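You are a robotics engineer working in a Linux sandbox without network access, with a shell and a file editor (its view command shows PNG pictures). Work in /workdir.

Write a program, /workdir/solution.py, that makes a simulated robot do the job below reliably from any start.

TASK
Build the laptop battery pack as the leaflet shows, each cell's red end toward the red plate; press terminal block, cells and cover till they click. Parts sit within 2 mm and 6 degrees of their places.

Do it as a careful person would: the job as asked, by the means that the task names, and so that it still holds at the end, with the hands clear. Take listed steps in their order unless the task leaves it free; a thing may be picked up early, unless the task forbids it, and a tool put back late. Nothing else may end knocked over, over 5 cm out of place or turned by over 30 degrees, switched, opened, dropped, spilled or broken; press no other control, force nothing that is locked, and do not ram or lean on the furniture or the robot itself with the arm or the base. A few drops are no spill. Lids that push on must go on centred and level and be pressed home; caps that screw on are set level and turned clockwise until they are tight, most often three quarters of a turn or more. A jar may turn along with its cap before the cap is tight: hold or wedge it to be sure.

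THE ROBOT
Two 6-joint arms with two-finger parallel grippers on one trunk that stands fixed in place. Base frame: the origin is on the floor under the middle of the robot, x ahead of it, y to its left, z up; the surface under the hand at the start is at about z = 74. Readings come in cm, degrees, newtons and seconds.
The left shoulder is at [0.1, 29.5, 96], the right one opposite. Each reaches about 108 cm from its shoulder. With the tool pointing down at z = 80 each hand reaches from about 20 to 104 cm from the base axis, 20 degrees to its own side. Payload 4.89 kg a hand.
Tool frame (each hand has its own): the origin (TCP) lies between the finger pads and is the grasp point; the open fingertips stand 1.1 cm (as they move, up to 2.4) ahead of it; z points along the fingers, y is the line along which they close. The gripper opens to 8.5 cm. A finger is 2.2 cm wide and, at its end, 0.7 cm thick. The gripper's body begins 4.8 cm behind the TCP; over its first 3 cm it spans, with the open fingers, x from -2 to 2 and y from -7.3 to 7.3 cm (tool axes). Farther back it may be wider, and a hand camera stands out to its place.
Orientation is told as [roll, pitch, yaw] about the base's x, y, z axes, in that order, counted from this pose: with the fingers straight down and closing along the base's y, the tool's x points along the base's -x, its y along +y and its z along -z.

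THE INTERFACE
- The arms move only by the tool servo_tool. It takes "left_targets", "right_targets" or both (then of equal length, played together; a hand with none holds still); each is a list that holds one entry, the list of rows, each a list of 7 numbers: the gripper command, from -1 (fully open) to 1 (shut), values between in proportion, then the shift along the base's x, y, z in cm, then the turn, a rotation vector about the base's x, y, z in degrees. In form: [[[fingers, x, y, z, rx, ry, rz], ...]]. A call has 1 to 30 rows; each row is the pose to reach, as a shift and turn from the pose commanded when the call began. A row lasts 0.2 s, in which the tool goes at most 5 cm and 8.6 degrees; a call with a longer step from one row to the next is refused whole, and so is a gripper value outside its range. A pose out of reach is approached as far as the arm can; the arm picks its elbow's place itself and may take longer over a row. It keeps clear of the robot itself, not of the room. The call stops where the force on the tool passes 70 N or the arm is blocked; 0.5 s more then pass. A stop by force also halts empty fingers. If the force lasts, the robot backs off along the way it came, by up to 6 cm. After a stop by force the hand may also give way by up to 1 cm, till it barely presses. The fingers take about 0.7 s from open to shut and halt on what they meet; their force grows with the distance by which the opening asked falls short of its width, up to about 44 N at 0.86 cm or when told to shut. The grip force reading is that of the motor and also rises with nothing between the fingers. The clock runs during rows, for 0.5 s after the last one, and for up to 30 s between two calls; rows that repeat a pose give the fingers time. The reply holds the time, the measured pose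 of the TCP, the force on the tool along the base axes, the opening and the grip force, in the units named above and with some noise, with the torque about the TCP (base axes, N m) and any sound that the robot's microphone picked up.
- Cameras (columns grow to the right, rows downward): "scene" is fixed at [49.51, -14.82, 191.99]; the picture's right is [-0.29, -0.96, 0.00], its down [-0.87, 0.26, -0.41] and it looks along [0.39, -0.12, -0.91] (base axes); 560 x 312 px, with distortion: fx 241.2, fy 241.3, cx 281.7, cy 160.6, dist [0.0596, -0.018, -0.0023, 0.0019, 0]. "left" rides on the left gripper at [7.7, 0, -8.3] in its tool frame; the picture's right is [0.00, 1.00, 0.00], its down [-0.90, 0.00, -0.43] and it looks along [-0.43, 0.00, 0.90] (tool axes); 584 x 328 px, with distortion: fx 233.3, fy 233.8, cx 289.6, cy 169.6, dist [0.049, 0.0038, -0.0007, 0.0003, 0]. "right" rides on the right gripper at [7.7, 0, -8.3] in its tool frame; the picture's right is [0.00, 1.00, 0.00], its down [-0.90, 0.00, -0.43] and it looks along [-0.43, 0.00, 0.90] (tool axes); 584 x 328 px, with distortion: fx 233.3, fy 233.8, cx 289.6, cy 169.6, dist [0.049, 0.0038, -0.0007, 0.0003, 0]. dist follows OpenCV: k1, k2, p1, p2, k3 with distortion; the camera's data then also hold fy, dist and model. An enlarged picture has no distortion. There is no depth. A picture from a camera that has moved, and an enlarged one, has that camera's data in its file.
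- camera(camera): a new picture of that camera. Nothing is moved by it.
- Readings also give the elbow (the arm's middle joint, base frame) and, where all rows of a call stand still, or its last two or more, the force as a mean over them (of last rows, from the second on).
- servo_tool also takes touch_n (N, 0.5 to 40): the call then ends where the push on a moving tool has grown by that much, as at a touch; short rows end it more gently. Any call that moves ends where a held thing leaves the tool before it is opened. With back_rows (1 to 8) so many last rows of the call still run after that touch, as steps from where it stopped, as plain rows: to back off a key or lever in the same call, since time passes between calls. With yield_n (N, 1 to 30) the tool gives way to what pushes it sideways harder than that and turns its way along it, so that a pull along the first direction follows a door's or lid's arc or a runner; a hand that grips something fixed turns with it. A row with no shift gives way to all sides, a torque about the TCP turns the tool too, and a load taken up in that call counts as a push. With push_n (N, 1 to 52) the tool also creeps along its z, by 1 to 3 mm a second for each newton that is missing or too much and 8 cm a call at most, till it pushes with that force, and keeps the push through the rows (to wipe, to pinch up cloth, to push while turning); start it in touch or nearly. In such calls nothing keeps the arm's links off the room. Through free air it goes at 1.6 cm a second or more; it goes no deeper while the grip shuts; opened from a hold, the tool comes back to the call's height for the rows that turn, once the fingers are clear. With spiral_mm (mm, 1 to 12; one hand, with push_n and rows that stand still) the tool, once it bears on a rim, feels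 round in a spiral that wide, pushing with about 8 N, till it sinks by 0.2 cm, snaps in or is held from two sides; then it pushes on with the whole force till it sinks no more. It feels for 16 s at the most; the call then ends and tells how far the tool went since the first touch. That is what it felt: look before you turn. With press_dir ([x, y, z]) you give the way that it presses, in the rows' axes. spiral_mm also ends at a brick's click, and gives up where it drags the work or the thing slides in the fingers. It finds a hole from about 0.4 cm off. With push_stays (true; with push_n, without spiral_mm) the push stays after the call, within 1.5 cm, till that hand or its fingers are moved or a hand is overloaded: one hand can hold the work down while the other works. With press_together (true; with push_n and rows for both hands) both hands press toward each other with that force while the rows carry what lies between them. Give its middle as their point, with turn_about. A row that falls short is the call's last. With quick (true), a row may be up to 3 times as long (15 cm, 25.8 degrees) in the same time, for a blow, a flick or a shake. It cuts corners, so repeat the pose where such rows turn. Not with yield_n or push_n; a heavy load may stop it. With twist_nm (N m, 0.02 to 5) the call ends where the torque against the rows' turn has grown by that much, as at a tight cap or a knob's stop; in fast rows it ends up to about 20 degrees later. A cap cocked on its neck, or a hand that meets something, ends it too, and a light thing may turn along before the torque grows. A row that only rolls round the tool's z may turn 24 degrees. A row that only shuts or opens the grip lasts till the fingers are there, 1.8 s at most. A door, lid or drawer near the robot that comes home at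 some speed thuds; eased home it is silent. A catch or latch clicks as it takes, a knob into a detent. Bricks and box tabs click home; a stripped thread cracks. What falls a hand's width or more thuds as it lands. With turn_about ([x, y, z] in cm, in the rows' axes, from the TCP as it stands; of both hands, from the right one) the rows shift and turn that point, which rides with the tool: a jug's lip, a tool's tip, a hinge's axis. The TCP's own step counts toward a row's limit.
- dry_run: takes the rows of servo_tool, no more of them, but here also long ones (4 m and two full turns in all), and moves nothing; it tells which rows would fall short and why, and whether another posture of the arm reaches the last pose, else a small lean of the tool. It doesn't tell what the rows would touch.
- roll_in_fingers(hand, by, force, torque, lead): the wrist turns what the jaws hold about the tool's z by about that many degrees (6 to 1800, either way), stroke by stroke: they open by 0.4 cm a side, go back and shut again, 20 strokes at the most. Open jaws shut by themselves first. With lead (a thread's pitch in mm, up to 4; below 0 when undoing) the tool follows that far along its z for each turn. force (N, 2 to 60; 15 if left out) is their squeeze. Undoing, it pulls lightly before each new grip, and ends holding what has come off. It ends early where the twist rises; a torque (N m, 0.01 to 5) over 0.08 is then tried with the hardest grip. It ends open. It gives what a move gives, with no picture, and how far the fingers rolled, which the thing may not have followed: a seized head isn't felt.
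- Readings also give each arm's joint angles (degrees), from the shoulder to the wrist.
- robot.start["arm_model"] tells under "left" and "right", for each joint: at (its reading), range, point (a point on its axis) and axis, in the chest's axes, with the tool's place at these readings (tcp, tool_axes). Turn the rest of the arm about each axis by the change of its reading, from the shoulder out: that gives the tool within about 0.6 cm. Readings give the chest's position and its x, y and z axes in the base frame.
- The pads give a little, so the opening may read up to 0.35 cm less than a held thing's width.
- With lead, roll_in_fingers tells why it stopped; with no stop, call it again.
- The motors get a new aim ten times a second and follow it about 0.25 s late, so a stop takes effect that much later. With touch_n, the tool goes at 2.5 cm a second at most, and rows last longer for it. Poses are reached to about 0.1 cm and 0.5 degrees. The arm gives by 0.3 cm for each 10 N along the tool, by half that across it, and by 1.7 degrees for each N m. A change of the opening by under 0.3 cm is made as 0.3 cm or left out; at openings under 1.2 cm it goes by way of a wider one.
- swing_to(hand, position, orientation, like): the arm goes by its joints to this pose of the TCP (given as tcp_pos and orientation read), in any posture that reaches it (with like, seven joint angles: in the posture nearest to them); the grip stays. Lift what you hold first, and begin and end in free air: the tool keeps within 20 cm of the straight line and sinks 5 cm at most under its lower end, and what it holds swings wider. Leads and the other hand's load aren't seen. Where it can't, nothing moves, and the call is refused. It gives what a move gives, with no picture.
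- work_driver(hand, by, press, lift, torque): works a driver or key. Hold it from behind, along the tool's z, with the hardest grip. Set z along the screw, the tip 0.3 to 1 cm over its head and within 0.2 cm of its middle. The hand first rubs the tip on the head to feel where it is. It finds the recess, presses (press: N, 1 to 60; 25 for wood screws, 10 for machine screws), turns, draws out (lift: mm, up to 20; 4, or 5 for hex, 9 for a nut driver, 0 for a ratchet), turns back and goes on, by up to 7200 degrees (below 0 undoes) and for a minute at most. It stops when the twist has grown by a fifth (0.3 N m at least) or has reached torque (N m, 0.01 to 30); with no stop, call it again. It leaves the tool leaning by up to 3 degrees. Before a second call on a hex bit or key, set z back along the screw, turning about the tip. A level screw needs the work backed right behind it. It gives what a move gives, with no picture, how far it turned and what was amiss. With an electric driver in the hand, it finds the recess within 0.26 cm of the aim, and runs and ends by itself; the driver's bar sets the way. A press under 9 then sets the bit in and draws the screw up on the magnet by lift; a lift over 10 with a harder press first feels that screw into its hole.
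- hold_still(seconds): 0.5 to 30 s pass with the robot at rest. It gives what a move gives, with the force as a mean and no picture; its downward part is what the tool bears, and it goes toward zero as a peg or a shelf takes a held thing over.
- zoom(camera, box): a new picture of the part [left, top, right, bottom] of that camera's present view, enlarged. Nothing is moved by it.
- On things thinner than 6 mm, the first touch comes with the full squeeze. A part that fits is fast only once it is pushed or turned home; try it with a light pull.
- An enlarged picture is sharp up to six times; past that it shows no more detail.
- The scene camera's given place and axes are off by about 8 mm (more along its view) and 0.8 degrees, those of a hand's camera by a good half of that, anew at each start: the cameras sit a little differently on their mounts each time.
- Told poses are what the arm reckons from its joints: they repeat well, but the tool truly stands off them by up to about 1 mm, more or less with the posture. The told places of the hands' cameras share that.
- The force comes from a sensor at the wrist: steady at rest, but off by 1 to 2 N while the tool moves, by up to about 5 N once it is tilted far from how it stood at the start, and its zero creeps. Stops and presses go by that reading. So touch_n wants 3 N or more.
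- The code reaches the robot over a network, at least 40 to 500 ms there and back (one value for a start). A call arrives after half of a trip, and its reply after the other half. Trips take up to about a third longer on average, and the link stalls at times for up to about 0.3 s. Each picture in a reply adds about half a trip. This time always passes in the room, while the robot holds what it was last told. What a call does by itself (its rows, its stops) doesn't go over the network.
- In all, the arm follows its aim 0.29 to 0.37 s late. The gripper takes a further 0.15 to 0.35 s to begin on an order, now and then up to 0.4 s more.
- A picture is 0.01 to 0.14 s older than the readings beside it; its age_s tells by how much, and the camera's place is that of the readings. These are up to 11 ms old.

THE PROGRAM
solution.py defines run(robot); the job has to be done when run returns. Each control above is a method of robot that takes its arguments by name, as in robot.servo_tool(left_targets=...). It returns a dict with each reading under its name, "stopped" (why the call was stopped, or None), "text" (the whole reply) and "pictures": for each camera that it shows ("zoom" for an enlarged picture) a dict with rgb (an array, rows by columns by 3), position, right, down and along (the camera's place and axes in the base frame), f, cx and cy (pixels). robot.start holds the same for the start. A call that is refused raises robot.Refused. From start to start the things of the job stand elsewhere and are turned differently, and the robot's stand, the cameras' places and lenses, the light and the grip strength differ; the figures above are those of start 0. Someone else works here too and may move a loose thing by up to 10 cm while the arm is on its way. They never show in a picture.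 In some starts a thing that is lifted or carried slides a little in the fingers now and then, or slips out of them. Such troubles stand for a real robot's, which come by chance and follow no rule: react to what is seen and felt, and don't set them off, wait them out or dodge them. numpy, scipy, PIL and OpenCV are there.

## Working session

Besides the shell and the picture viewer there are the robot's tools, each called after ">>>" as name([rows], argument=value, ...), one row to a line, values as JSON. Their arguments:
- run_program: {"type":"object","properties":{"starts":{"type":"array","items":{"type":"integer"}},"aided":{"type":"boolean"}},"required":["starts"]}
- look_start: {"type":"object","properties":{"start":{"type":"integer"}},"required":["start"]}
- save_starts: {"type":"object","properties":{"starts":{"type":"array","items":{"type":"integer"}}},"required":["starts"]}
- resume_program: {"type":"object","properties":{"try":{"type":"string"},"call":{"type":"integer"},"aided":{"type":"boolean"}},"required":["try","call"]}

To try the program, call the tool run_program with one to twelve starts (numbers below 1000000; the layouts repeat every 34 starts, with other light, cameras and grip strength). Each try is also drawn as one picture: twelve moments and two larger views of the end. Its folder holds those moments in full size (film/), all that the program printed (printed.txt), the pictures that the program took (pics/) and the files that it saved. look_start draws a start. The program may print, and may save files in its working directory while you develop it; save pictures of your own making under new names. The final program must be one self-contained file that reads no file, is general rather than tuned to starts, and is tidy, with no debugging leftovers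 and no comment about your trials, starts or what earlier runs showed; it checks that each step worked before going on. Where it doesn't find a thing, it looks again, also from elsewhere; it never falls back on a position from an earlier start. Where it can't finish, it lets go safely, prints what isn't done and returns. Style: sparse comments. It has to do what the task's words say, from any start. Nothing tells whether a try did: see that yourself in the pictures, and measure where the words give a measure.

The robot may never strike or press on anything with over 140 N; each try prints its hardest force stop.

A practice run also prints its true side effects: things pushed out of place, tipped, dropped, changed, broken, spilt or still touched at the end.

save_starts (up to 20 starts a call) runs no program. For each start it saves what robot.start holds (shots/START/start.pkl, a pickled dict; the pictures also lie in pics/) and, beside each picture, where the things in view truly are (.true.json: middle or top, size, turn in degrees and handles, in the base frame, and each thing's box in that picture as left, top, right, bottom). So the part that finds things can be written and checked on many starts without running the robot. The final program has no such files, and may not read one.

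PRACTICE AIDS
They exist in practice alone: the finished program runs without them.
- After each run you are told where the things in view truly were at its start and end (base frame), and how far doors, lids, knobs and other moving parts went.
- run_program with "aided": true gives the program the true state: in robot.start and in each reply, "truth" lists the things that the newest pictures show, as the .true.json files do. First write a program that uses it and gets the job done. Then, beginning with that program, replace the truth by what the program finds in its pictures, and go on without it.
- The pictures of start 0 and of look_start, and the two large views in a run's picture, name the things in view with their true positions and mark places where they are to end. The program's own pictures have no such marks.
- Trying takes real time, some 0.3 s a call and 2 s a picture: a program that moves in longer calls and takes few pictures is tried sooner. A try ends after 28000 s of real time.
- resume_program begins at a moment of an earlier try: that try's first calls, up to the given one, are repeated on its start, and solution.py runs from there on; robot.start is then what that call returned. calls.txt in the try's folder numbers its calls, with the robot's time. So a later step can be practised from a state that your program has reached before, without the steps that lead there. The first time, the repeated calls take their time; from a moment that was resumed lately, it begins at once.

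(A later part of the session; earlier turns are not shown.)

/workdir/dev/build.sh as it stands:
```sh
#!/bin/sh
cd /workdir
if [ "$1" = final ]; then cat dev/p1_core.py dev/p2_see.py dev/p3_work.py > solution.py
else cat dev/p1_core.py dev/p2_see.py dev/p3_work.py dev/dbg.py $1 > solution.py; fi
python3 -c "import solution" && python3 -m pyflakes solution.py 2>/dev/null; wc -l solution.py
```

```bash
cd /workdir && dev/build.sh final && awk 'length>120' solution.py | wc -l && sed -n 1,500p solution.py
```

```text
1592 solution.py
0
"""Builds the laptop battery pack with the right arm and its camera. Units: cm, degrees, N."""
from copy import copy
from itertools import product

import cv2
import numpy as np
from scipy.optimize import least_squares
from scipy.spatial.transform import Rotation

BENCH_Z = 74.0
UP = np.array([0.0, 0.0, 1.0])

# Shell frame: on its floor, x toward the terminals, y toward the board's channel.
FLOOR = 0.63
PLATE_PITCH = 7.0
ROW_Y = 1.075
CHANNEL_Y = 2.65
RIB_TOP = 0.8
SHELL_MIDDLE = (1.0, 0.475)
MARKS = [(kind, bay * PLATE_PITCH + dx, row * ROW_Y)
         for bay in (-1, 0, 1) for kind, dx in (("-", -1.917), ("+", 1.807)) for row in (-1, 1)]


class Failed(Exception):
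    """A step that could not be finished."""


class Dropped(Exception):
    """The held part has left the fingers."""


def wrap(angle):
    return (angle + 180.0) % 360.0 - 180.0


def unit(v):
    return v / np.maximum(np.linalg.norm(v, axis=-1, keepdims=True), 1e-9)


def turned(rotation_vector):
    return Rotation.from_rotvec(rotation_vector, degrees=True).as_matrix()


def swing(a, b):
    """The shortest turn, as a rotation vector, from one direction to another."""
    normal = np.cross(a, b)
    return unit(normal) * np.degrees(np.arctan2(np.linalg.norm(normal), np.dot(a, b)))


class Pose:
    def __init__(self, p, R):
        self.p, self.R = np.array(p, float), np.array(R, float)

    def __matmul__(self, other):
        if isinstance(other, Pose):
            return Pose(self.p + self.R @ other.p, self.R @ other.R)
        return np.asarray(other, float) @ self.R.T + self.p

    def inv(self):
        return Pose(-self.R.T @ self.p, self.R.T)

    def nudged(self, d):
        """Shifted and turned along its own axes."""
        return self @ Pose(d[:3], turned(d[3:6]))

    def raised(self, dz):
        return Pose(self.p + [0, 0, dz], self.R)

    def levelled(self):
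        return at(*self.p, self.yaw)

    def turn_to(self, other):
        return Rotation.from_matrix(other.R @ self.R.T).as_rotvec(degrees=True)

    def near(self, other, distance, angle):
        return np.linalg.norm(other.p - self.p) < distance and np.linalg.norm(self.turn_to(other)) < angle

    @property
    def tilt(self):
        return float(np.linalg.norm(swing(UP, self.R[:, 2])))

    @property
    def yaw(self):
        return float(np.degrees(np.arctan2(self.R[1, 0], self.R[0, 0])))


def at(x=0.0, y=0.0, z=0.0, yaw=0.0, pitch=0.0, roll=0.0):
    return Pose((x, y, z), Rotation.from_euler("xyz", (roll, pitch, yaw), degrees=True).as_matrix())


def told_camera(picture):
    return Pose(picture["position"], np.array([picture[k] for k in ("right", "down", "along")]).T)


class View:
    """An enlarged (undistorted) picture with the pose of its camera."""

    def __init__(self, picture, correction, cast, grip, opening, shell=None):
        self.rgb = cv2.GaussianBlur(np.float32(picture["rgb"] / cast), (0, 0), 0.7)
        self.f, self.centre = picture["f"], np.array([picture["cx"], picture["cy"]])
        self.told = told_camera(picture)
        self.camera = self.told @ correction
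        self.grip, self.shell = grip, shell
        self.clear = self.past_fingers(opening)

    def past_fingers(self, opening):
        """1 where the hand's own fingers hide nothing."""
        clear = np.ones(self.rgb.shape[:2], np.float32)
        for low, high in finger_boxes(opening, 0.05):
            box = (low + high) / 2 + corners(1, 1, -1, 1) * (high - low) / 2
            for side in (-1, 1):
                uv = np.clip(self.project(self.grip @ (box * (1, side, 1))), -2e4, 2e4)
                cv2.fillConvexPoly(clear, cv2.convexHull(np.round(uv).astype(np.int32)), 0)
        return clear

    def sunk(self, points):
        """Which of these points are hidden down in the board's channel."""
        if self.shell is None:
            return np.zeros(len(points), bool)
        return (np.abs(self.shell.inv() @ points - (0, CHANNEL_Y, 0)) < (6.0, 0.4, RIB_TOP)).all(1)

    def unmasked(self):
        view = copy(self)
        view.clear = np.ones_like(self.clear)
        return view

    def project(self, points):
        q = self.camera.inv() @ points
        return q[..., :2] / np.maximum(q[..., 2:], 0.1) * self.f + self.centre

    def sample(self, uv):
        """Colours at these pixels, and whether they are in plain view."""
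        u, v = np.asarray(uv, np.float32).transpose(2, 0, 1)
        return (cv2.remap(self.rgb, u, v, cv2.INTER_LINEAR, borderMode=cv2.BORDER_REPLICATE),
                cv2.remap(self.clear, u, v, cv2.INTER_LINEAR, borderValue=0) > 0.99)

    def rays(self, uv):
        return np.concatenate([(uv - self.centre) / self.f, np.ones_like(uv[..., :1])], -1) @ self.camera.R.T

    def flat(self, frame, half_x, half_y, scale):
        """The frame's xy plane seen square on (columns along x, rows along y) and where it is in view."""
        return self.sample(self.project(frame @ plane_grid(half_x, half_y, scale)))


def plane_grid(half_x, half_y, scale):
    nx, ny = int(round(half_x * scale)), int(round(half_y * scale))
    x, y = np.meshgrid(np.arange(-nx, nx + 1) / scale, np.arange(-ny, ny + 1) / scale)
    return np.dstack([x, y, np.zeros_like(x)])


def tip_depth(opening):
    """How far the fingertips stand below the TCP."""
    return float(np.interp(opening, [0, 1.25, 2.1, 3.0, 4.2, 5.4, 6.4, 7.5, 8.5],
                           [2.39, 2.41, 2.38, 2.34, 2.19, 2.0, 1.79, 1.47, 1.07]))


def finger_boxes(opening, margin=0.0):
    """Pad, back and knuckle of the finger on the grip frame's +y side, as lowest and highest corners."""
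    y, z = opening / 2, -tip_depth(opening)
    boxes = (((-1.1, y, z), (1.1, y + 0.65, z + 3.8)),
             ((-1.1, y + 0.6, z + 0.62), (1.1, y + 1.28, z + 3.8)),
             ((-1.8, y, z + 3.7), (1.8, y + 1.4, z + 5.0)),
             ((-1.0, y + 1.2, z + 3.8), (1.0, y + 3.2, z + 5.2)),
             ((-1.8, min(y, 1.5), z + 5.0), (1.8, max(y + 3.5, 6.0), 7.0)))
    return [(np.subtract(low, margin), np.add(high, margin)) for low, high in boxes]


class Hand:
    """One arm. Its grip frame sits at the TCP: x away from the camera, y across the jaws, z up the tool."""

    def __init__(self, robot, side):
        self.robot, self.side, self.reply = robot, side, robot.start
        model = robot.start["arm_model"][side]
        point, axis = np.array(model["point"]), np.array(model["axis"])
        self.shoulder = point[0] + robot.start["chest position"]
        self.arm_length = np.linalg.norm(point[3] - point[0]) + np.linalg.norm(point[4] - point[3])
        self.wrist_offset = (point[5] - point[4]) @ axis[1]
        self.wrist_length = abs((point[6] - point[5]) @ axis[5])
        self.tool_length = abs((model["tcp"] - point[5]) @ axis[6])
        self.lens = robot.start["pictures"][side]
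        self.mount = self.pose.inv() @ told_camera(self.lens)
        self.correction, self.cast = at(), np.ones(3)
        self.aim = self.numbers(self.pose)
        self.fingers, self.empty_below, self.clicks = -1.0, None, 0

    def read(self, name):
        return np.array(self.reply[f"{self.side}_{name}"], float)

    @property
    def pose(self):
        return at(*self.read("tcp_pos"), *self.read("orientation")[::-1])

    @property
    def commanded(self):
        return self.posed(self.aim)

    @property
    def opening(self):
        return float(self.read("width"))

    @property
    def holding(self):
        return self.empty_below is not None

    def wrist(self, pose):
        """From the shoulder: the wrist's middle and the forearm's end. Also the way that the wrist's link points."""
        middle = pose @ (0, 0, self.tool_length) - self.shoulder
        first = np.arctan2(middle[1], middle[0]) - np.arcsin(np.clip(self.wrist_offset / np.hypot(*middle[:2]), -1, 1))
        lateral = np.array([-np.sin(first), np.cos(first), 0])
        link = unit(np.cross(lateral, pose.R[:, 2]))
        return middle, middle - self.wrist_offset * lateral - self.wrist_length * link, link

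    def posture(self, pose):
        """The reach that the arm has to spare in this pose, and the angle of its last joint."""
        _, end, link = self.wrist(pose)
        x, _, up = pose.R.T
        return self.arm_length - np.linalg.norm(end), np.degrees(np.arctan2(x @ np.cross(up, link), x @ link))

    def limbs(self, pose):
        """Points along the wrist and the forearm."""
        middle, end, _ = self.wrist(pose)
        elbow = (end + UP * np.sqrt(max(self.arm_length ** 2 - end @ end, 0))) / 2
        return self.shoulder + np.array([middle] + [end + k * (elbow - end) for k in (0, 0.25, 0.5, 0.75)])

    def cramped(self, pose):
        """Whether the folded arm would meet its own shoulder."""
        return np.linalg.norm(self.wrist(pose)[1]) < 17.0

    def reaches(self, pose, margin=0.7):
        spare, last = self.posture(pose)
        return spare > margin and abs(last) < 168 and not self.cramped(pose)

    def uncramped(self, pose):
        while self.cramped(pose):
            pose = Pose(pose.p + 0.5 * unit(self.wrist(pose)[0] * (1, 1, 0)), pose.R)
        return pose

    def within_reach(self, pose):
        """The pose, moved out or in and turned back as far as the arm needs."""
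        pose = self.uncramped(pose)
        while self.posture(pose)[0] < 1.0:
            pose = Pose(pose.p + 0.5 * unit((self.shoulder - pose.p) * (1, 1, 0)), pose.R)
        last = self.posture(pose)[1]
        return pose @ at(yaw=np.clip(last, -167, 167) - last)

    def numbers(self, pose):
        """Place, tilt and spin, the spin counted so that the last joint stays between its stops."""
        tilt = swing(UP, pose.R[:, 2])
        spin, last = Pose(pose.p, turned(-tilt) @ pose.R).yaw, self.posture(pose)[1]
        return np.r_[pose.p, tilt[:2], last + wrap(spin - last)]

    @staticmethod
    def posed(numbers):
        return Pose(numbers[:3], turned([*numbers[3:5], 0]) @ at(yaw=numbers[5]).R)

    def follow_reading(self):
        self.aim = self.numbers(self.pose)

    def note(self, reply):
        self.reply = {**self.reply, **reply}
        self.clicks += sum(line.startswith("heard") and ("snap" in line or "click" in line)
                           for line in reply["text"].split("\n"))

    def play(self, aims, **options):
        start = self.commanded
        rows = [[float(v) for v in (self.fingers, *(a[:3] - start.p), *start.turn_to(self.posed(a)))] for a in aims]
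        self.note(self.robot.servo_tool(**{f"{self.side}_targets": [rows]}, **options))
        stopped = self.reply["stopped"]
        self.aim = aims[-1]
        if stopped or "push_n" in options or not self.pose.near(self.commanded, 0.6, 2.0):
            self.follow_reading()
        if self.holding and ("left the tool" in (stopped or "") or self.opening < self.empty_below):
            self.empty_below = None
            raise Dropped
        return stopped

    def steps(self, goals, step):
        """Rows from the present aim through the goals; the last one is repeated so that the arm settles."""
        aims, last = [], self.aim
        for goal in goals:
            d = goal - last
            n = int(np.ceil(max(np.linalg.norm(d[:3]) / step, (np.linalg.norm(d[3:5]) + abs(d[5])) / 8.0) - 0.01))
            aims += [last + d * k / n for k in range(1, n + 1)]
            last = goal
        return aims + [last]

    def move(self, *poses, step=4.0, **options):
        """Straight lines through the poses; returns why it stopped early, if it did."""
        aims = [self.numbers(pose) for pose in poses]
        while aims:
            aims, n = self.steps(aims, step), 1
            while n < min(30, len(aims)) and np.abs(aims[n][3:] - self.aim[3:]).sum() < 160:
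                n += 1
            stopped = self.play(aims[:n], **options)
            if stopped:
                return stopped
            aims = aims[n:-1]
        return None

    def touch(self, pose, force=4.0, step=0.25):
        return self.move(pose, step=step, touch_n=force)

    def press(self, force):
        self.play([self.aim] * 7, push_n=force)

    def load_at(self, pose):
        """Goes to a pose close by and gives the upward force on the tool there."""
        self.play([self.numbers(pose)] * 3)
        return self.read("wrist_force")[2]

    def aim_fingers(self, opening):
        """The opening that the fingers take with the next move."""
        self.fingers, self.empty_below = float(np.clip(1 - 2 * opening / 8.5, -1, 1)), None

    def set_opening(self, opening):
        self.aim_fingers(opening)
        self.play([self.aim] * 3)

    def grasp(self, width, down_to=0.0):
        """Shuts the fingers; whether they hold something of this width."""
        self.set_opening(down_to)
        if (width + down_to) / 2 < self.opening < width + 0.4:
            self.empty_below = (width + down_to) / 2
        return self.holding

    def camera_at(self, grip):
        return grip @ self.mount @ self.correction

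    def facing(self, point, yaw, pitch, distance):
        """The grip pose from which the camera looks straight at the point."""
        grip = at(yaw=yaw, pitch=pitch)
        return self.within_reach(Pose(point - self.camera_at(grip) @ (0, 0, distance), grip.R))

    def zoom(self, box, shell=None):
        box = [float(v) for v in box]
        self.note(self.robot.zoom(camera=self.side, box=box))
        return View(self.reply["pictures"]["zoom"], self.correction, self.cast, self.pose, self.opening, shell)

    def look(self, points, shell=None):
        """A picture enlarged on these points."""
        q = self.camera_at(self.pose).inv() @ np.asarray(points, float)
        xy = q[:, :2] / np.maximum(q[:, 2:], 1.0)
        bend = self.lens.get("dist", [0.0])[0]
        uv = xy * (1 + bend * (xy ** 2).sum(1, keepdims=True)) * self.lens["f"] + [self.lens["cx"], self.lens["cy"]]
        size = np.array(self.lens["rgb"].shape[1::-1], float)
        low, high = np.clip(uv.min(0) - 8, 0, size), np.clip(uv.max(0) + 8, 0, size)
        half = size / 2 * np.clip(((high - low) / size).max(), 1 / 6, 1)
        middle = np.clip((low + high) / 2, half, size - half)
        return self.zoom([*(middle - half), *(middle + half)], shell)


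def corners(half_x, half_y, *heights):
    return np.array([(sx * half_x, sy * half_y, z) for sx in (-1, 1) for sy in (-1, 1) for z in heights or (0,)])


# ---------------------------------------------------------------- finding the shell

def paint(half_x, half_y, scale, boxes, yaw=0.0):
    """A soft-edged picture of rectangles (x, y, half x, half y, value), turned by yaw."""
    q = at(yaw=-yaw) @ plane_grid(half_x, half_y, scale)
    picture = np.zeros(q.shape[:2], np.float32)
    for x, y, hx, hy, value in boxes:
        cover = (np.clip((hx - np.abs(q[..., 0] - x)) * scale + 0.5, 0, 1)
                 * np.clip((hy - np.abs(q[..., 1] - y)) * scale + 0.5, 0, 1))
        picture += (cover * (value - picture)).astype(np.float32)
    return picture


def mark_boxes(kind, x=0.0, y=0.0):
    return [(x, y, 0.62, 0.125, 1), (x, y, 0.125, 0.62, 1)] if kind == "+" else [(x, y, 0.485, 0.125, 1)]


def mark_channel(rgb, kind):
    return np.ascontiguousarray(rgb[..., 0] - rgb[..., 1] if kind == "+" else rgb[..., 2])


def peak(score, scale):
    """The best value of a match and its offset from the middle, finer than a pixel."""
    row, column = np.unravel_index(np.argmax(score), score.shape)
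    offset = []
    for line, i in ((score[row], column), (score[:, column], row)):
        fine = 0.0
        if 0 < i < len(line) - 1:
            fine = 0.5 * (line[i - 1] - line[i + 1]) / min(line[i - 1] - 2 * line[i] + line[i + 1], -1e-9)
        offset.append((i + fine - (len(line) - 1) / 2) / scale)
    return float(score[row, column]), offset


def match_shell(view, frame, reach, yaws, scale):
    """Slides the pattern of plus and minus marks over the frame's plane."""
    best = (-1.0, frame)
    patterns = {kind: cv2.GaussianBlur(paint(10.0, 2.0, scale, [
        b for k, x, y in MARKS if k == kind for b in mark_boxes(k, x, y)]), (0, 0), 1.0) for kind in "+-"}
    for yaw in yaws:
        plane = frame @ at(yaw=yaw)
        rgb, seen = view.flat(plane, 10.0 + reach, 2.0 + reach, scale)
        rgb[~seen] = np.median(rgb[seen], axis=0) if seen.any() else 0
        score = sum(np.nan_to_num(cv2.matchTemplate(mark_channel(rgb, kind), patterns[kind], cv2.TM_CCOEFF_NORMED))
                    for kind in "+-") / 2
        value, offset = peak(score, scale)
        if value > best[0]:
            best = (value, plane @ at(*offset))
    return best


def read_marks(view, shell):
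    """Pairs of (mark in the shell's frame, ray from the camera) for the marks in plain view."""
    found = []
    for kind, x, y in MARKS:
        half_y = 0.66 if kind == "+" else 0.3
        rgb, seen = view.flat(shell @ at(x, y), 1.0, half_y + 0.2, 40)
        pattern = cv2.GaussianBlur(paint(0.8, half_y, 40, mark_boxes(kind)), (0, 0), 1.5)
        value, offset = peak(cv2.matchTemplate(mark_channel(rgb, kind), pattern, cv2.TM_CCOEFF_NORMED), 40)
        if seen.all() and value > 0.88 and max(np.abs(offset)) < 0.19:
            ray = view.camera.inv() @ (shell @ (x + offset[0], y + offset[1], 0))
            found.append((np.array([x, y, 0.0]), ray[:2] / ray[2]))
    return found


def adjust(sightings, shell, floor_z=None):
    """The camera's true seat on its mount and the shell's pose, from marks seen in several poses."""
    def misses(x):
        correction, frame = at().nudged(x[:6]), shell @ at(*x[6:])
        out = [x[:6] * 0.01, [0.0 if floor_z is None else 5 * (frame.p[2] - floor_z)]]
        for told, marks in sightings:
            q = (told @ correction).inv() @ (frame @ np.array([m[0] for m in marks]))
            out.append((q[:, :2] - np.array([m[1] for m in marks]) * q[:, 2:]).ravel())
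        return np.concatenate(out)

    fit = least_squares(misses, np.zeros(10), loss="soft_l1", f_scale=0.02)
    return at().nudged(fit.x[:6]), shell @ at(*fit.x[6:]), float(np.std(fit.fun[7:]))


def match_near(view, shell):
    """The marks' best match near this pose, at any height, since the camera's own is in doubt."""
    return max((match_shell(view, shell.raised(dz), 3.0, np.arange(-3, 3.1, 1.0), 8)
                for dz in np.arange(-2.1, 2.2, 0.3)),
               key=lambda match: match[0])


def sight_marks(views, shell):
    """Corrects the views' cameras by the marks; gives the sightings and their scatter."""
    planes = [match_near(view, shell)[1] for view in views]
    for _ in range(2):
        sightings = [(view.told, read_marks(view, plane)) for view, plane in zip(views, planes)]
        sightings = [(told, marks) for told, marks in sightings if len(marks) >= 4]
        if len(sightings) < 5:
            return sightings, np.inf
        correction, found, scatter = adjust(sightings, shell)
        planes = [found] * len(views)
        for view in views:
            view.camera = view.told @ correction
    return sightings, scatter


def find_shell(hand):
    """Yields rough poses of the shell, each from another outlook."""
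    for x, y in ((54, -30), (62, -20), (44, -30), (58, -45), (54, -5), (50, -20)):
        hand.move(at(x, y, 114))
        view = hand.zoom([90, 10, 494, 237])
        value, shell = match_shell(view, at(x + 14, y, BENCH_Z + FLOOR), 32, np.arange(-180, 180, 3.0), 4)
        if value > 0.4 and match_near(hand.look(shell @ corners(13, 4)), shell)[0] > 0.6:
            yield shell


def calibrate(hand):
    """Finds the shell's pose, and with it the camera's seat and colour cast."""
    for shell in find_shell(hand):
        across = min((wrap(shell.yaw + turn) for turn in (-90, 90)), key=abs)
        views = []
        for x, turn, pitch, distance in ((0, 90, 25, 22), (0, 90, 0, 18), (-8, 0, 0, 16), (0, 0, 0, 17), (8, 0, 0, 16),
                                         (0, -90, 0, 18), (0, -90, 25, 22), (0, 0, -20, 24)):
            if not hand.move(hand.facing(shell @ (x, 0, 0), across + turn, pitch, distance)):
                views.append(hand.look(shell @ (corners(10.5, 2.5) if turn == 0 else corners(7, 2.5))))
        sightings, scatter = sight_marks(views, shell)
        if scatter < 0.05:
            break
    else:
        raise Failed("the shell was not found")
    hand.correction, shell, _ = adjust(sightings, shell)
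    floor = shell @ np.array([[(x, y, 0) for x in (-7, 0, 7)] for y in (-ROW_Y, ROW_Y)])
    greys = np.concatenate([rgb[seen] for rgb, seen in (view.sample(view.project(floor)) for view in views)])
    hand.cast = np.median(greys / greys[:, 1:2], axis=0) / (1.01, 1.0, 1.02)
    rib = at(*shell.p[:2], shell.p[2] + RIB_TOP + tip_depth(0), across)
    hand.set_opening(0)
    hand.move(rib.raised(4.0), rib.raised(1.0))
    touched = hand.touch(rib.raised(-0.9), 3.0, 0.2)
    if touched:
        hand.press(4.0)
    floor_z = shell.p[2] + hand.pose.p[2] - rib.p[2]
    hand.move(rib.raised(5))
    if touched and abs(floor_z - shell.p[2]) < 0.4:
        hand.correction, shell, _ = adjust(sightings, shell, floor_z)
    return shell


# ---------------------------------------------------------------- seeing the parts

CELL_RADIUS, CELL_BAND = 0.91, 2.22
LABEL = [(-9.5, -2.0), (3.5, -2.0), (3.5, 2.0), (-9.5, 2.0)]
```

```bash
cd /workdir && cat dev/p2_see.py
```

```text
# ---------------------------------------------------------------- seeing the parts

CELL_RADIUS, CELL_BAND = 0.91, 2.22
LABEL = [(-9.5, -2.0), (3.5, -2.0), (3.5, 2.0), (-9.5, 2.0)]
ARROW = [(9.0, -1.0), (11.4, 0.0), (9.0, 1.0)]


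class Part:
    """A part's own frame: at its middle, x along it (toward a cell's red end, the cover's arrow), z up."""

    def __init__(self, name, paint, size):
        self.name, self.paint, self.half = name, paint, np.array(size) / 2

    def box(self, margin=0.0):
        x, y, z = self.half + margin
        return corners(x, y, -z, z)


RED, BLUE, LINK = (Part(name, paint, (4.18, 0.34, 1.7)) for name, paint in (
    ("plus plate", "red"), ("minus plate", "blue"), ("link plate", "yellow")))
BOARD = Part("protection board", "green", (11.0, 0.18, 1.7))
BLOCK = Part("terminal block", "pale", (2.6, 1.3, 1.5))
CELL = Part("cell", "teal", (6.5, 2 * CELL_RADIUS, 2 * CELL_RADIUS))
COVER = Part("cover", "dark", (24.8, 5.6, 1.2))


def ramp(value, zero, one):
    return np.clip((value - zero) / (one - zero), 0, 1)


def likeness(rgb, paint):
    """0 to 1: how well the colours go with a paint, whatever the shade."""
    r, g, b = np.moveaxis(rgb + 6, -1, 0)
    cool, warm = (g - r) / (g + r), (g - b) / (g + b)
    if paint == "red":
        return ramp(cool, -0.19, -0.32)
    if paint == "yellow":
        return ramp(warm + 0.8 * cool, 0.125, 0.23) * ramp(cool, 0.03, -0.01) * ramp(cool, -0.25, -0.18)
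    if paint == "blue":
        return ramp(warm, -0.07, -0.15) * ramp(b - r, 12, 25)
    if paint == "teal":
        return ramp(cool, 0.03, 0.16) * ramp(warm, -0.08, -0.02)
    if paint == "green":
        return ramp(cool, 0.02, 0.08) * ramp(warm, 0.0, 0.05)
    if paint == "bright":
        return b / 150
    if paint == "pale":
        return 2.5 * np.log(b)
    grey = ramp(np.abs(r - b) / (r + b), 0.19, 0.1) * ramp(np.abs(cool), 0.1, 0.06)
    return grey * ramp(g, *{"white": (90, 200), "dark": (180, 120)}[paint])


def segment(paint, a, b, inner, crease=False):
    """Edge samples: (paint on the inner side, is it a crease, points, tangents, steps toward that side)."""
    a, b = np.array(a, float), np.array(b, float)
    length = np.linalg.norm(b - a)
    n = int(np.clip(length / 0.4 + 3, 4, 16))
    points = a + (b - a) * np.linspace(0, 1, n + 2)[1:-1, None]
    return paint, crease, points, np.tile(unit(b - a), (n, 1)), np.tile(unit(inner - (a + b) / 2), (n, 1))


def arc(paint, x, radius, first, last, axial, radial):
    angle = np.linspace(first, last, 11)[1:-1]
    out = np.c_[0 * angle, np.cos(angle), np.sin(angle)]
    return paint, False, out * radius + (x, 0, 0), np.cross((1, 0, 0), out), out * radial + (axial, 0, 0)


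def polygon(paint, points):
    points = np.array(points, float)
    return [segment(paint, a, b, points.mean(0)) for a, b in zip(points, np.roll(points, -1, 0))]


def box_outline(part, eye, creases=True, bevel=0.03):
    edges = []
    for a in range(3):
        b, c = (a + 1) % 3, (a + 2) % 3
        for sb, sc in ((-1, -1), (-1, 1), (1, -1), (1, 1)):
            sign = np.zeros(3)
            sign[[b, c]] = sb, sc
            facing = int((sign * eye > part.half).sum())
            if facing == 1 or facing == 2 and creases:
                middle, along = sign * (part.half - bevel), np.eye(3)[a]
                out = unit(np.cross(along, eye - middle)) if facing == 1 else unit(sign)
                out *= np.sign(out @ sign)
                middle = middle + bevel * out
                reach = along * part.half
                edges.append(segment(part.paint, middle - reach, middle + reach, middle - sign, facing == 2))
    return edges


def cell_outline(eye):
    length, radius = CELL.half[0], CELL_RADIUS
    front = np.arctan2(eye[2], eye[1])
    spread = np.arccos(min(radius / np.hypot(*eye[1:]), 1.0))
    edges = [arc("red", CELL_BAND, radius, front - spread, front + spread, 1, 0)]
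    for angle in (front - spread, front + spread):
        rim = np.array([0, np.cos(angle), np.sin(angle)]) * radius
        for paint, first, last in (("teal", -length, CELL_BAND - 0.1), ("red", CELL_BAND, length - 0.1)):
            edges.append(segment(paint, rim + (first, 0, 0), rim + (last, 0, 0), ((first + last) / 2, 0, 0)))
    for paint, end, cap in (("teal", -1, 0.7), ("red", 1, 0.755)):
        if end * eye[0] > length:
            edges.append(arc(paint, end * length, cap, front - spread, front + spread, 0, 1))
        else:
            edges.append(arc(paint, end * (length - 0.055), radius - 0.02, front - spread, front + spread, -end, 0))
    return edges


def outline(part, eye):
    """The edges of a part that show from this point of its own frame."""
    if part is CELL:
        return cell_outline(eye)
    edges = box_outline(part, eye, creases=part is not COVER)
    z = part.half[2]
    if part is COVER and eye[2] > z:
        edges += polygon("white", [(*p, z) for p in LABEL]) + polygon("white", [(*p, z) for p in ARROW])
    return edges


def find_edges(view, part, pose, reach):
    """Searches across each edge of the model. Gives the points in plain view, the normals of the
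    planes from the camera through the edges found there, and how much each one counts (0: none found)."""
    edges = outline(part, pose.inv() @ view.camera.p)
    points, tangents, inward = (np.concatenate([e[k] for e in edges]) for k in (2, 3, 4))
    paints, creases = (np.concatenate([[e[k]] * len(e[2]) for e in edges]) for k in (0, 1))
    uv = view.project(pose @ points)
    along = unit(view.project(pose @ (points + 0.01 * tangents)) - uv)
    across = along[:, ::-1] * (1, -1)
    across *= np.where(((view.project(pose @ (points + 0.01 * inward)) - uv) * across).sum(1) > 0, -1, 1)[:, None]
    scale = view.f / np.linalg.norm(pose @ points - view.camera.p, axis=1)
    step = np.maximum(reach * scale / 16, 0.7)[:, None]
    index = np.arange(-20, 21)
    rgb, seen = view.sample(uv[:, None] + (step * index)[..., None] * across[:, None])
    like = np.zeros(seen.shape)
    for paint in set(paints):
        like[paints == paint] = likeness(rgb[paints == paint], paint)

    def shifted(values, k):
        return values[:, 4 + k:37 + k]

    inner, outer = (sum(shifted(like, side * k) for k in (2, 3, 4)) / 3 for side in (-1, 1))
    slope = np.pad(np.linalg.norm(rgb[:, 2:] - rgb[:, :-2], axis=2), ((0, 0), (1, 1)))
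    before, here, after = (shifted(slope, k) for k in (-1, 0, 1))
    fits = np.where(creases[:, None], np.minimum(inner, outer), inner - outer)
    if part is BLOCK:
        fits = np.minimum(np.abs(inner - outer), 1)
    usable = shifted(seen, -3) & shifted(seen, 3) & (here >= before) & (here > after) & (fits > 0.25) & (here > 4)
    offset = step * index[4:-4] / scale[:, None]
    score = usable * fits * np.sqrt(here) * np.exp(-0.8 * (offset / reach) ** 2)
    rows, best = np.arange(len(uv)), score.argmax(1)
    fine = 0.5 * (before - after)[rows, best] / np.minimum((before - 2 * here + after)[rows, best], -1e-6)
    found = uv + step * (best - 16 + np.clip(fine, -1, 1))[:, None] * across
    normals = unit(np.cross(view.rays(found), view.rays(found + along)))
    counts = (score[rows, best] > 1e-3) * np.where(creases, 0.4, 1.0)
    keep = ((counts > 0) | seen[:, 20] & ~creases) & ~view.sunk(pose @ points)
    return points[keep], normals[keep], counts[keep]


def track(part, pose, views, slack, reaches=(0.5, 0.25, 0.12), axes=None):
    """Fits the part's edges to the views. slack: how far it may be off along and about the axes
    (level ones by default). Gives the pose and the share of its edges that were found there."""
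    axes = at(yaw=pose.yaw).R if axes is None else axes
    stiffness = 0.03 / (np.array(slack, float) * np.repeat([1, np.pi / 180], 3))
    start, change, share = pose, np.zeros(6), 0.0
    for reach in reaches:
        if any((np.abs(pose.inv() @ view.camera.p) < part.half + 1).all() for view in views):
            return pose, 0.0
        found = [(*find_edges(view, part, pose, reach), view.camera.p) for view in views]
        points, normals, counts = (np.concatenate([f[k] for f in found]) for k in range(3))
        eyes = np.concatenate([np.tile(f[3], (len(f[0]), 1)) for f in found])
        if (counts > 0).sum() < 4:
            return pose, 0.0
        for softness in (0.6, 0.4, 0.25, 0.25):
            miss = ((pose @ points - eyes) * normals).sum(1)
            weight = np.sqrt(counts) / (1 + (miss / (softness * reach)) ** 2)
            rows = np.c_[normals @ axes, np.cross(points @ pose.R.T, normals) @ axes] * weight[:, None]
            firm = stiffness * max(1.0, reach / 0.25)
            change += np.linalg.lstsq(np.r_[rows, np.diag(firm)], -np.r_[miss * weight, firm * change], rcond=None)[0]
            pose = Pose(start.p + axes @ change[:3], turned(np.degrees(axes @ change[3:])) @ start.R)
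        miss = ((pose @ points - eyes) * normals).sum(1)
        share = float(((counts > 0) & (np.abs(miss) < max(0.06, 0.3 * reach))).mean())
    return pose, share


def patterns(part):
    """How a part looks from above, as (roll, height of its top, weight, tests).
    A test is a paint, rectangles (x, y, half x, half y) that have it, and such as have not."""
    x = part.half[0]
    if part is CELL:
        around = [(-3.9, 0, 0.4, 0.7), (2.9, 0, 0.4, 0.7), (0, -1.3, 2, 0.1), (0, 1.3, 2, 0.1)]
        return [(0, 1.2, 1.0, [("teal", [(-0.5, 0, 2.6, 0.7)], around),
                               ("red", [(2.7, 0, 0.35, 0.7)], [(1.4, 0, 0.3, 0.7)])])]
    if part is COVER:
        bare = [(6.2, 0, 2.3, 2.4), (-11, 0, 1.1, 2.4)]
        return [(0, 1.2, 1.0, [("white", [(-3, 0, 6.3, 1.8), (9.7, 0, 0.6, 0.5)], bare),
                               ("dark", bare, [(0, -3.9, x, 0.4), (0, 3.9, x, 0.4)])])]
    if part is BLOCK:
        return [(0, height, weight,
                 [("bright", [(side * (end - 0.35), 0, 0.25, 0.5)], [(side * (end + 0.6), 0, 0.2, 0.6)])
                  for side in (-1, 1)]
                 + [("bright", [(0, side * 0.25, end - 0.1, 0.3)], [(0, side * 1.3, end, 0.2)]) for side in (-1, 1)])
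                for end, height, weight in ((x, 1.4, 1.0), (0.7, 2 * x, 0.75))]
    stretches = [(k * x * 0.38, x * 0.17) for k in range(-2, 3)]
    on_edge = [(part.paint, [(at_x, 0, half, 0.15)], [(at_x, side * 1.3, half, 0.9) for side in (-1, 1)])
               for at_x, half in stretches]
    flat = [(part.paint, [(at_x, side * 0.7, half, 0.12)], [(at_x, side * 1.5, half, 0.3)])
            for at_x, half in stretches[::2] for side in (-1, 1)]
    return [(0, 1.5, 1.0, on_edge), (90, 0.4, 1.3, flat)]


def mosaic(views, frame, half_x, half_y, scale):
    """The frame's plane, each spot from the camera that looks most squarely on it; its points; which are seen."""
    points = frame @ plane_grid(half_x, half_y, scale)
    picture, nearest = np.zeros(points.shape, np.float32), np.full(points.shape[:2], np.inf)
    for view in views:
        rgb, seen = view.sample(view.project(points))
        distance = np.linalg.norm(points - view.camera.p, axis=2)
        better = seen & (distance < nearest)
        picture[better], nearest[better] = rgb[better], distance[better]
    seen = nearest < np.inf
    picture[~seen] = np.median(picture[seen], axis=0)
    return picture, points, seen


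def spot(part, views, frame, half_x, half_y):
    """Rough poses of such parts over an area of the bench, as (score, pose), the best first."""
    scale, yaw_step = (4, 4) if part is COVER else (7, 4 if part is BOARD else 10)
    size = part.half[0] + 1.3
    best = yaws = rolls = 0.0
    for roll, height, weight, tests in patterns(part):
        rgb, points, _ = mosaic(views, frame.raised(height), half_x, half_y, scale)
        layers = {colour: np.float32(likeness(rgb, colour)) for colour, _, _ in tests}
        for yaw in range(0, 360 if part in (CELL, COVER) else 180, yaw_step):
            score = 1.0
            for colour, *groups in tests:
                has, has_not = (paint(size, size, scale, [(*box, 1) for box in group], yaw) for group in groups)
                kernel = has / has.sum() - has_not / has_not.sum()
                score = score * np.maximum(cv2.filter2D(layers[colour], -1, kernel, borderType=cv2.BORDER_CONSTANT), 0)
            score = weight * score ** (1 / len(tests))
            yaws, rolls = np.where(score > best, yaw, yaws), np.where(score > best, roll, rolls)
            best = np.maximum(best, score)
    found = []
    while best.max() > 0.2 and len(found) < 14:
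        i = np.unravel_index(best.argmax(), best.shape)
        level = at(*points[i][:2], frame.p[2], frame.yaw + yaws[i])
        pose = level @ at(roll=rolls[i])
        found.append((float(best[i]), pose.raised(frame.p[2] - lowest(part, pose))))
        extent = np.abs(at(roll=rolls[i]).R @ part.half)[:2]
        best[(np.abs(level.inv() @ points)[..., :2] < extent * (1.2, 1) + 0.6).all(2)] = 0
    return found


def upright(part, pose):
    """Of the poses in which the part looks the same, the one whose z is the most nearly up."""
    if part is CELL:
        return at(*pose.p, pose.yaw, -np.degrees(np.arcsin(np.clip(pose.R[2, 0], -1, 1))))
    if part not in (BLOCK, COVER) and pose.R[2, 2] < 0:
        return pose @ at(roll=180)
    return pose


def contacts_agree(views, pose):
    """-1 to 1: whether the block shows its striped contacts where this pose puts them, and only there."""
    x, y, z = BLOCK.half
    along = np.arange(-1.05, 1.05, 0.03)
    strips = [((0, k * y / 2, side * z), (0, 0, side), side > 0 > k) for side in (-1, 1) for k in (-1, 1)]
    strips += [((0, side * y, k * z / 2), (0, side, 0), side < 0 < k) for side in (-1, 1) for k in (-1, 1)]
    total = 0.0
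    for view in views:
        for middle, normal, striped in strips:
            rgb, seen = view.sample(view.project(pose @ (middle + along[None, :, None] * (1, 0, 0))))
            if seen.all() and unit(pose.inv() @ view.camera.p) @ normal > 0.25:
                blue = rgb[0, :, 2] + 6
                ripple = abs((blue - blue.mean()) @ np.exp(2j * np.pi * along / 0.3)) / blue.sum()
                shown = ramp(ripple, 0.03, 0.08)
                total += 2 * shown - 1 if striped else -shown
    return float(np.clip(total / len(views), -1, 1))


def lowest(part, pose):
    """The height of the part's lowest point."""
    if part is CELL:
        return pose.p[2] - CELL_RADIUS - abs(pose.R[2, 0]) * CELL.half[0]
    return (pose @ part.box())[:, 2].min()


def attitudes(part):
    """How a part may lie, as (yaw, pitch, roll, height over the bench): at rest on a face, and propped up."""
    if part is CELL:
        return [(0, 0, 0, 0), (0, 0, 0, 0.5)], list(product((0, 180), (0, -15, 15), (0,), (0.2, 0.8, 1.6, 2.3)))
    if part is COVER:
        return [(0, 0, 0, 0)], [(0, pitch, roll, lift) for pitch, roll in ((0, 0), (0, -15), (0, 15), (-5, 0), (5, 0))
                                for lift in (0.3, 0.9, 1.6, 2.3)]
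    if part is BLOCK:
        ways = [(yaw, 0, roll) for roll in (0, 90, 180, 270) for yaw in (0, 180)]
        ways += [(yaw, pitch, 0) for pitch in (90, -90) for yaw in (0, 90, 180, 270)]
        return [(*way, 0) for way in ways], [(*way, lift) for way in ways for lift in (0.6, 1.4)]
    slopes = (0, -8, 8) if part is BOARD else (0, -25, 25)
    return ([(0, 0, 0, 0.5), (0, 0, 90, 0), (0, 0, 0, 0)],
            [(0, pitch, roll, lift) for pitch in slopes for roll in (0, 90, 45, -45) for lift in (0, 0.6, 1.4, 2.3)])


def agreement(part, pose, views):
    """The share of the part's edges that the views show in this pose."""
    return track(part, pose, views, (0.03, 0.03, 0.03, 0.5, 0.5, 0.5), (0.12,))[1]


def painted(view, part, pose):
    """The share of the part's top along which its paint shows."""
    top = [[(x, y, part.half[2]) for y in np.arange(-0.2, 0.21, 0.04)]
           for x in np.linspace(-0.9, 0.9, 19) * part.half[0]]
    rgb, seen = view.sample(view.project(pose @ top))
    return float(((likeness(rgb, part.paint) > 0.4) & seen).any(1).mean())


def overlap(part, pose, cloud):
    """How deep these points would reach into the part."""
    q = np.abs(pose.inv() @ cloud)
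    if part is CELL:
        q[:, 1], q[:, 2] = np.hypot(q[:, 1], q[:, 2]), 0
    return (part.half - q).min(1).max()


def recognise(part, views, rough, hints, bench_z, solid):
    """The part's pose, however it lies, and how well it agrees with the views. It can't reach into solid points."""
    def start_from(yaw, pitch, roll, lift):
        start = at(0, 0, 0, rough.yaw + yaw, pitch, roll)
        z = bench_z + lift - lowest(part, start)
        return Pose(eye + (rough.p - eye) * (z - eye[2]) / (rough.p[2] - eye[2]), start.R)

    def fitted(start, slack, doubt, reaches=(0.9, 0.5, 0.25)):
        pose, share = track(part, start, views, slack, reaches)
        if share < 0.3:
            return share - 1, pose
        pose, share = track(part, upright(part, pose), views, np.array(slack) / 2, (0.25, 0.12))
        share -= doubt + 0.5 * max(bench_z - 0.15 - lowest(part, pose), 0)
        if part is not COVER:
            share -= max(overlap(part, pose, solid) - 0.3, 0)
        if part is BLOCK:
            middle, _ = views[-1].sample(views[-1].project(pose.p[None, None]))
            share += 0.2 * contacts_agree(views, pose) - 0.4 * max(likeness(middle, paint).max()
                                                                   for paint in ("teal", "red"))
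        return share, pose

    eye, (resting, propped) = views[-1].camera.p, attitudes(part)
    fits = [fitted(start_from(*way), (1, 1, 0.05, 0.5, 0.5, 15), 0.0) for way in resting]
    fits += [fitted(hint, (0.4, 0.4, 0.3, 8, 8, 8), 0.04, (0.4,)) for hint in (rough, *hints)]
    if max(fit[0] for fit in fits) < 0.8:
        fits += [fitted(start_from(*way), (1, 1, 0.4, 15, 10, 15), 0.08) for way in propped]
    share, pose = max(fits, key=lambda fit: fit[0])
    return upright(part, pose), share
```

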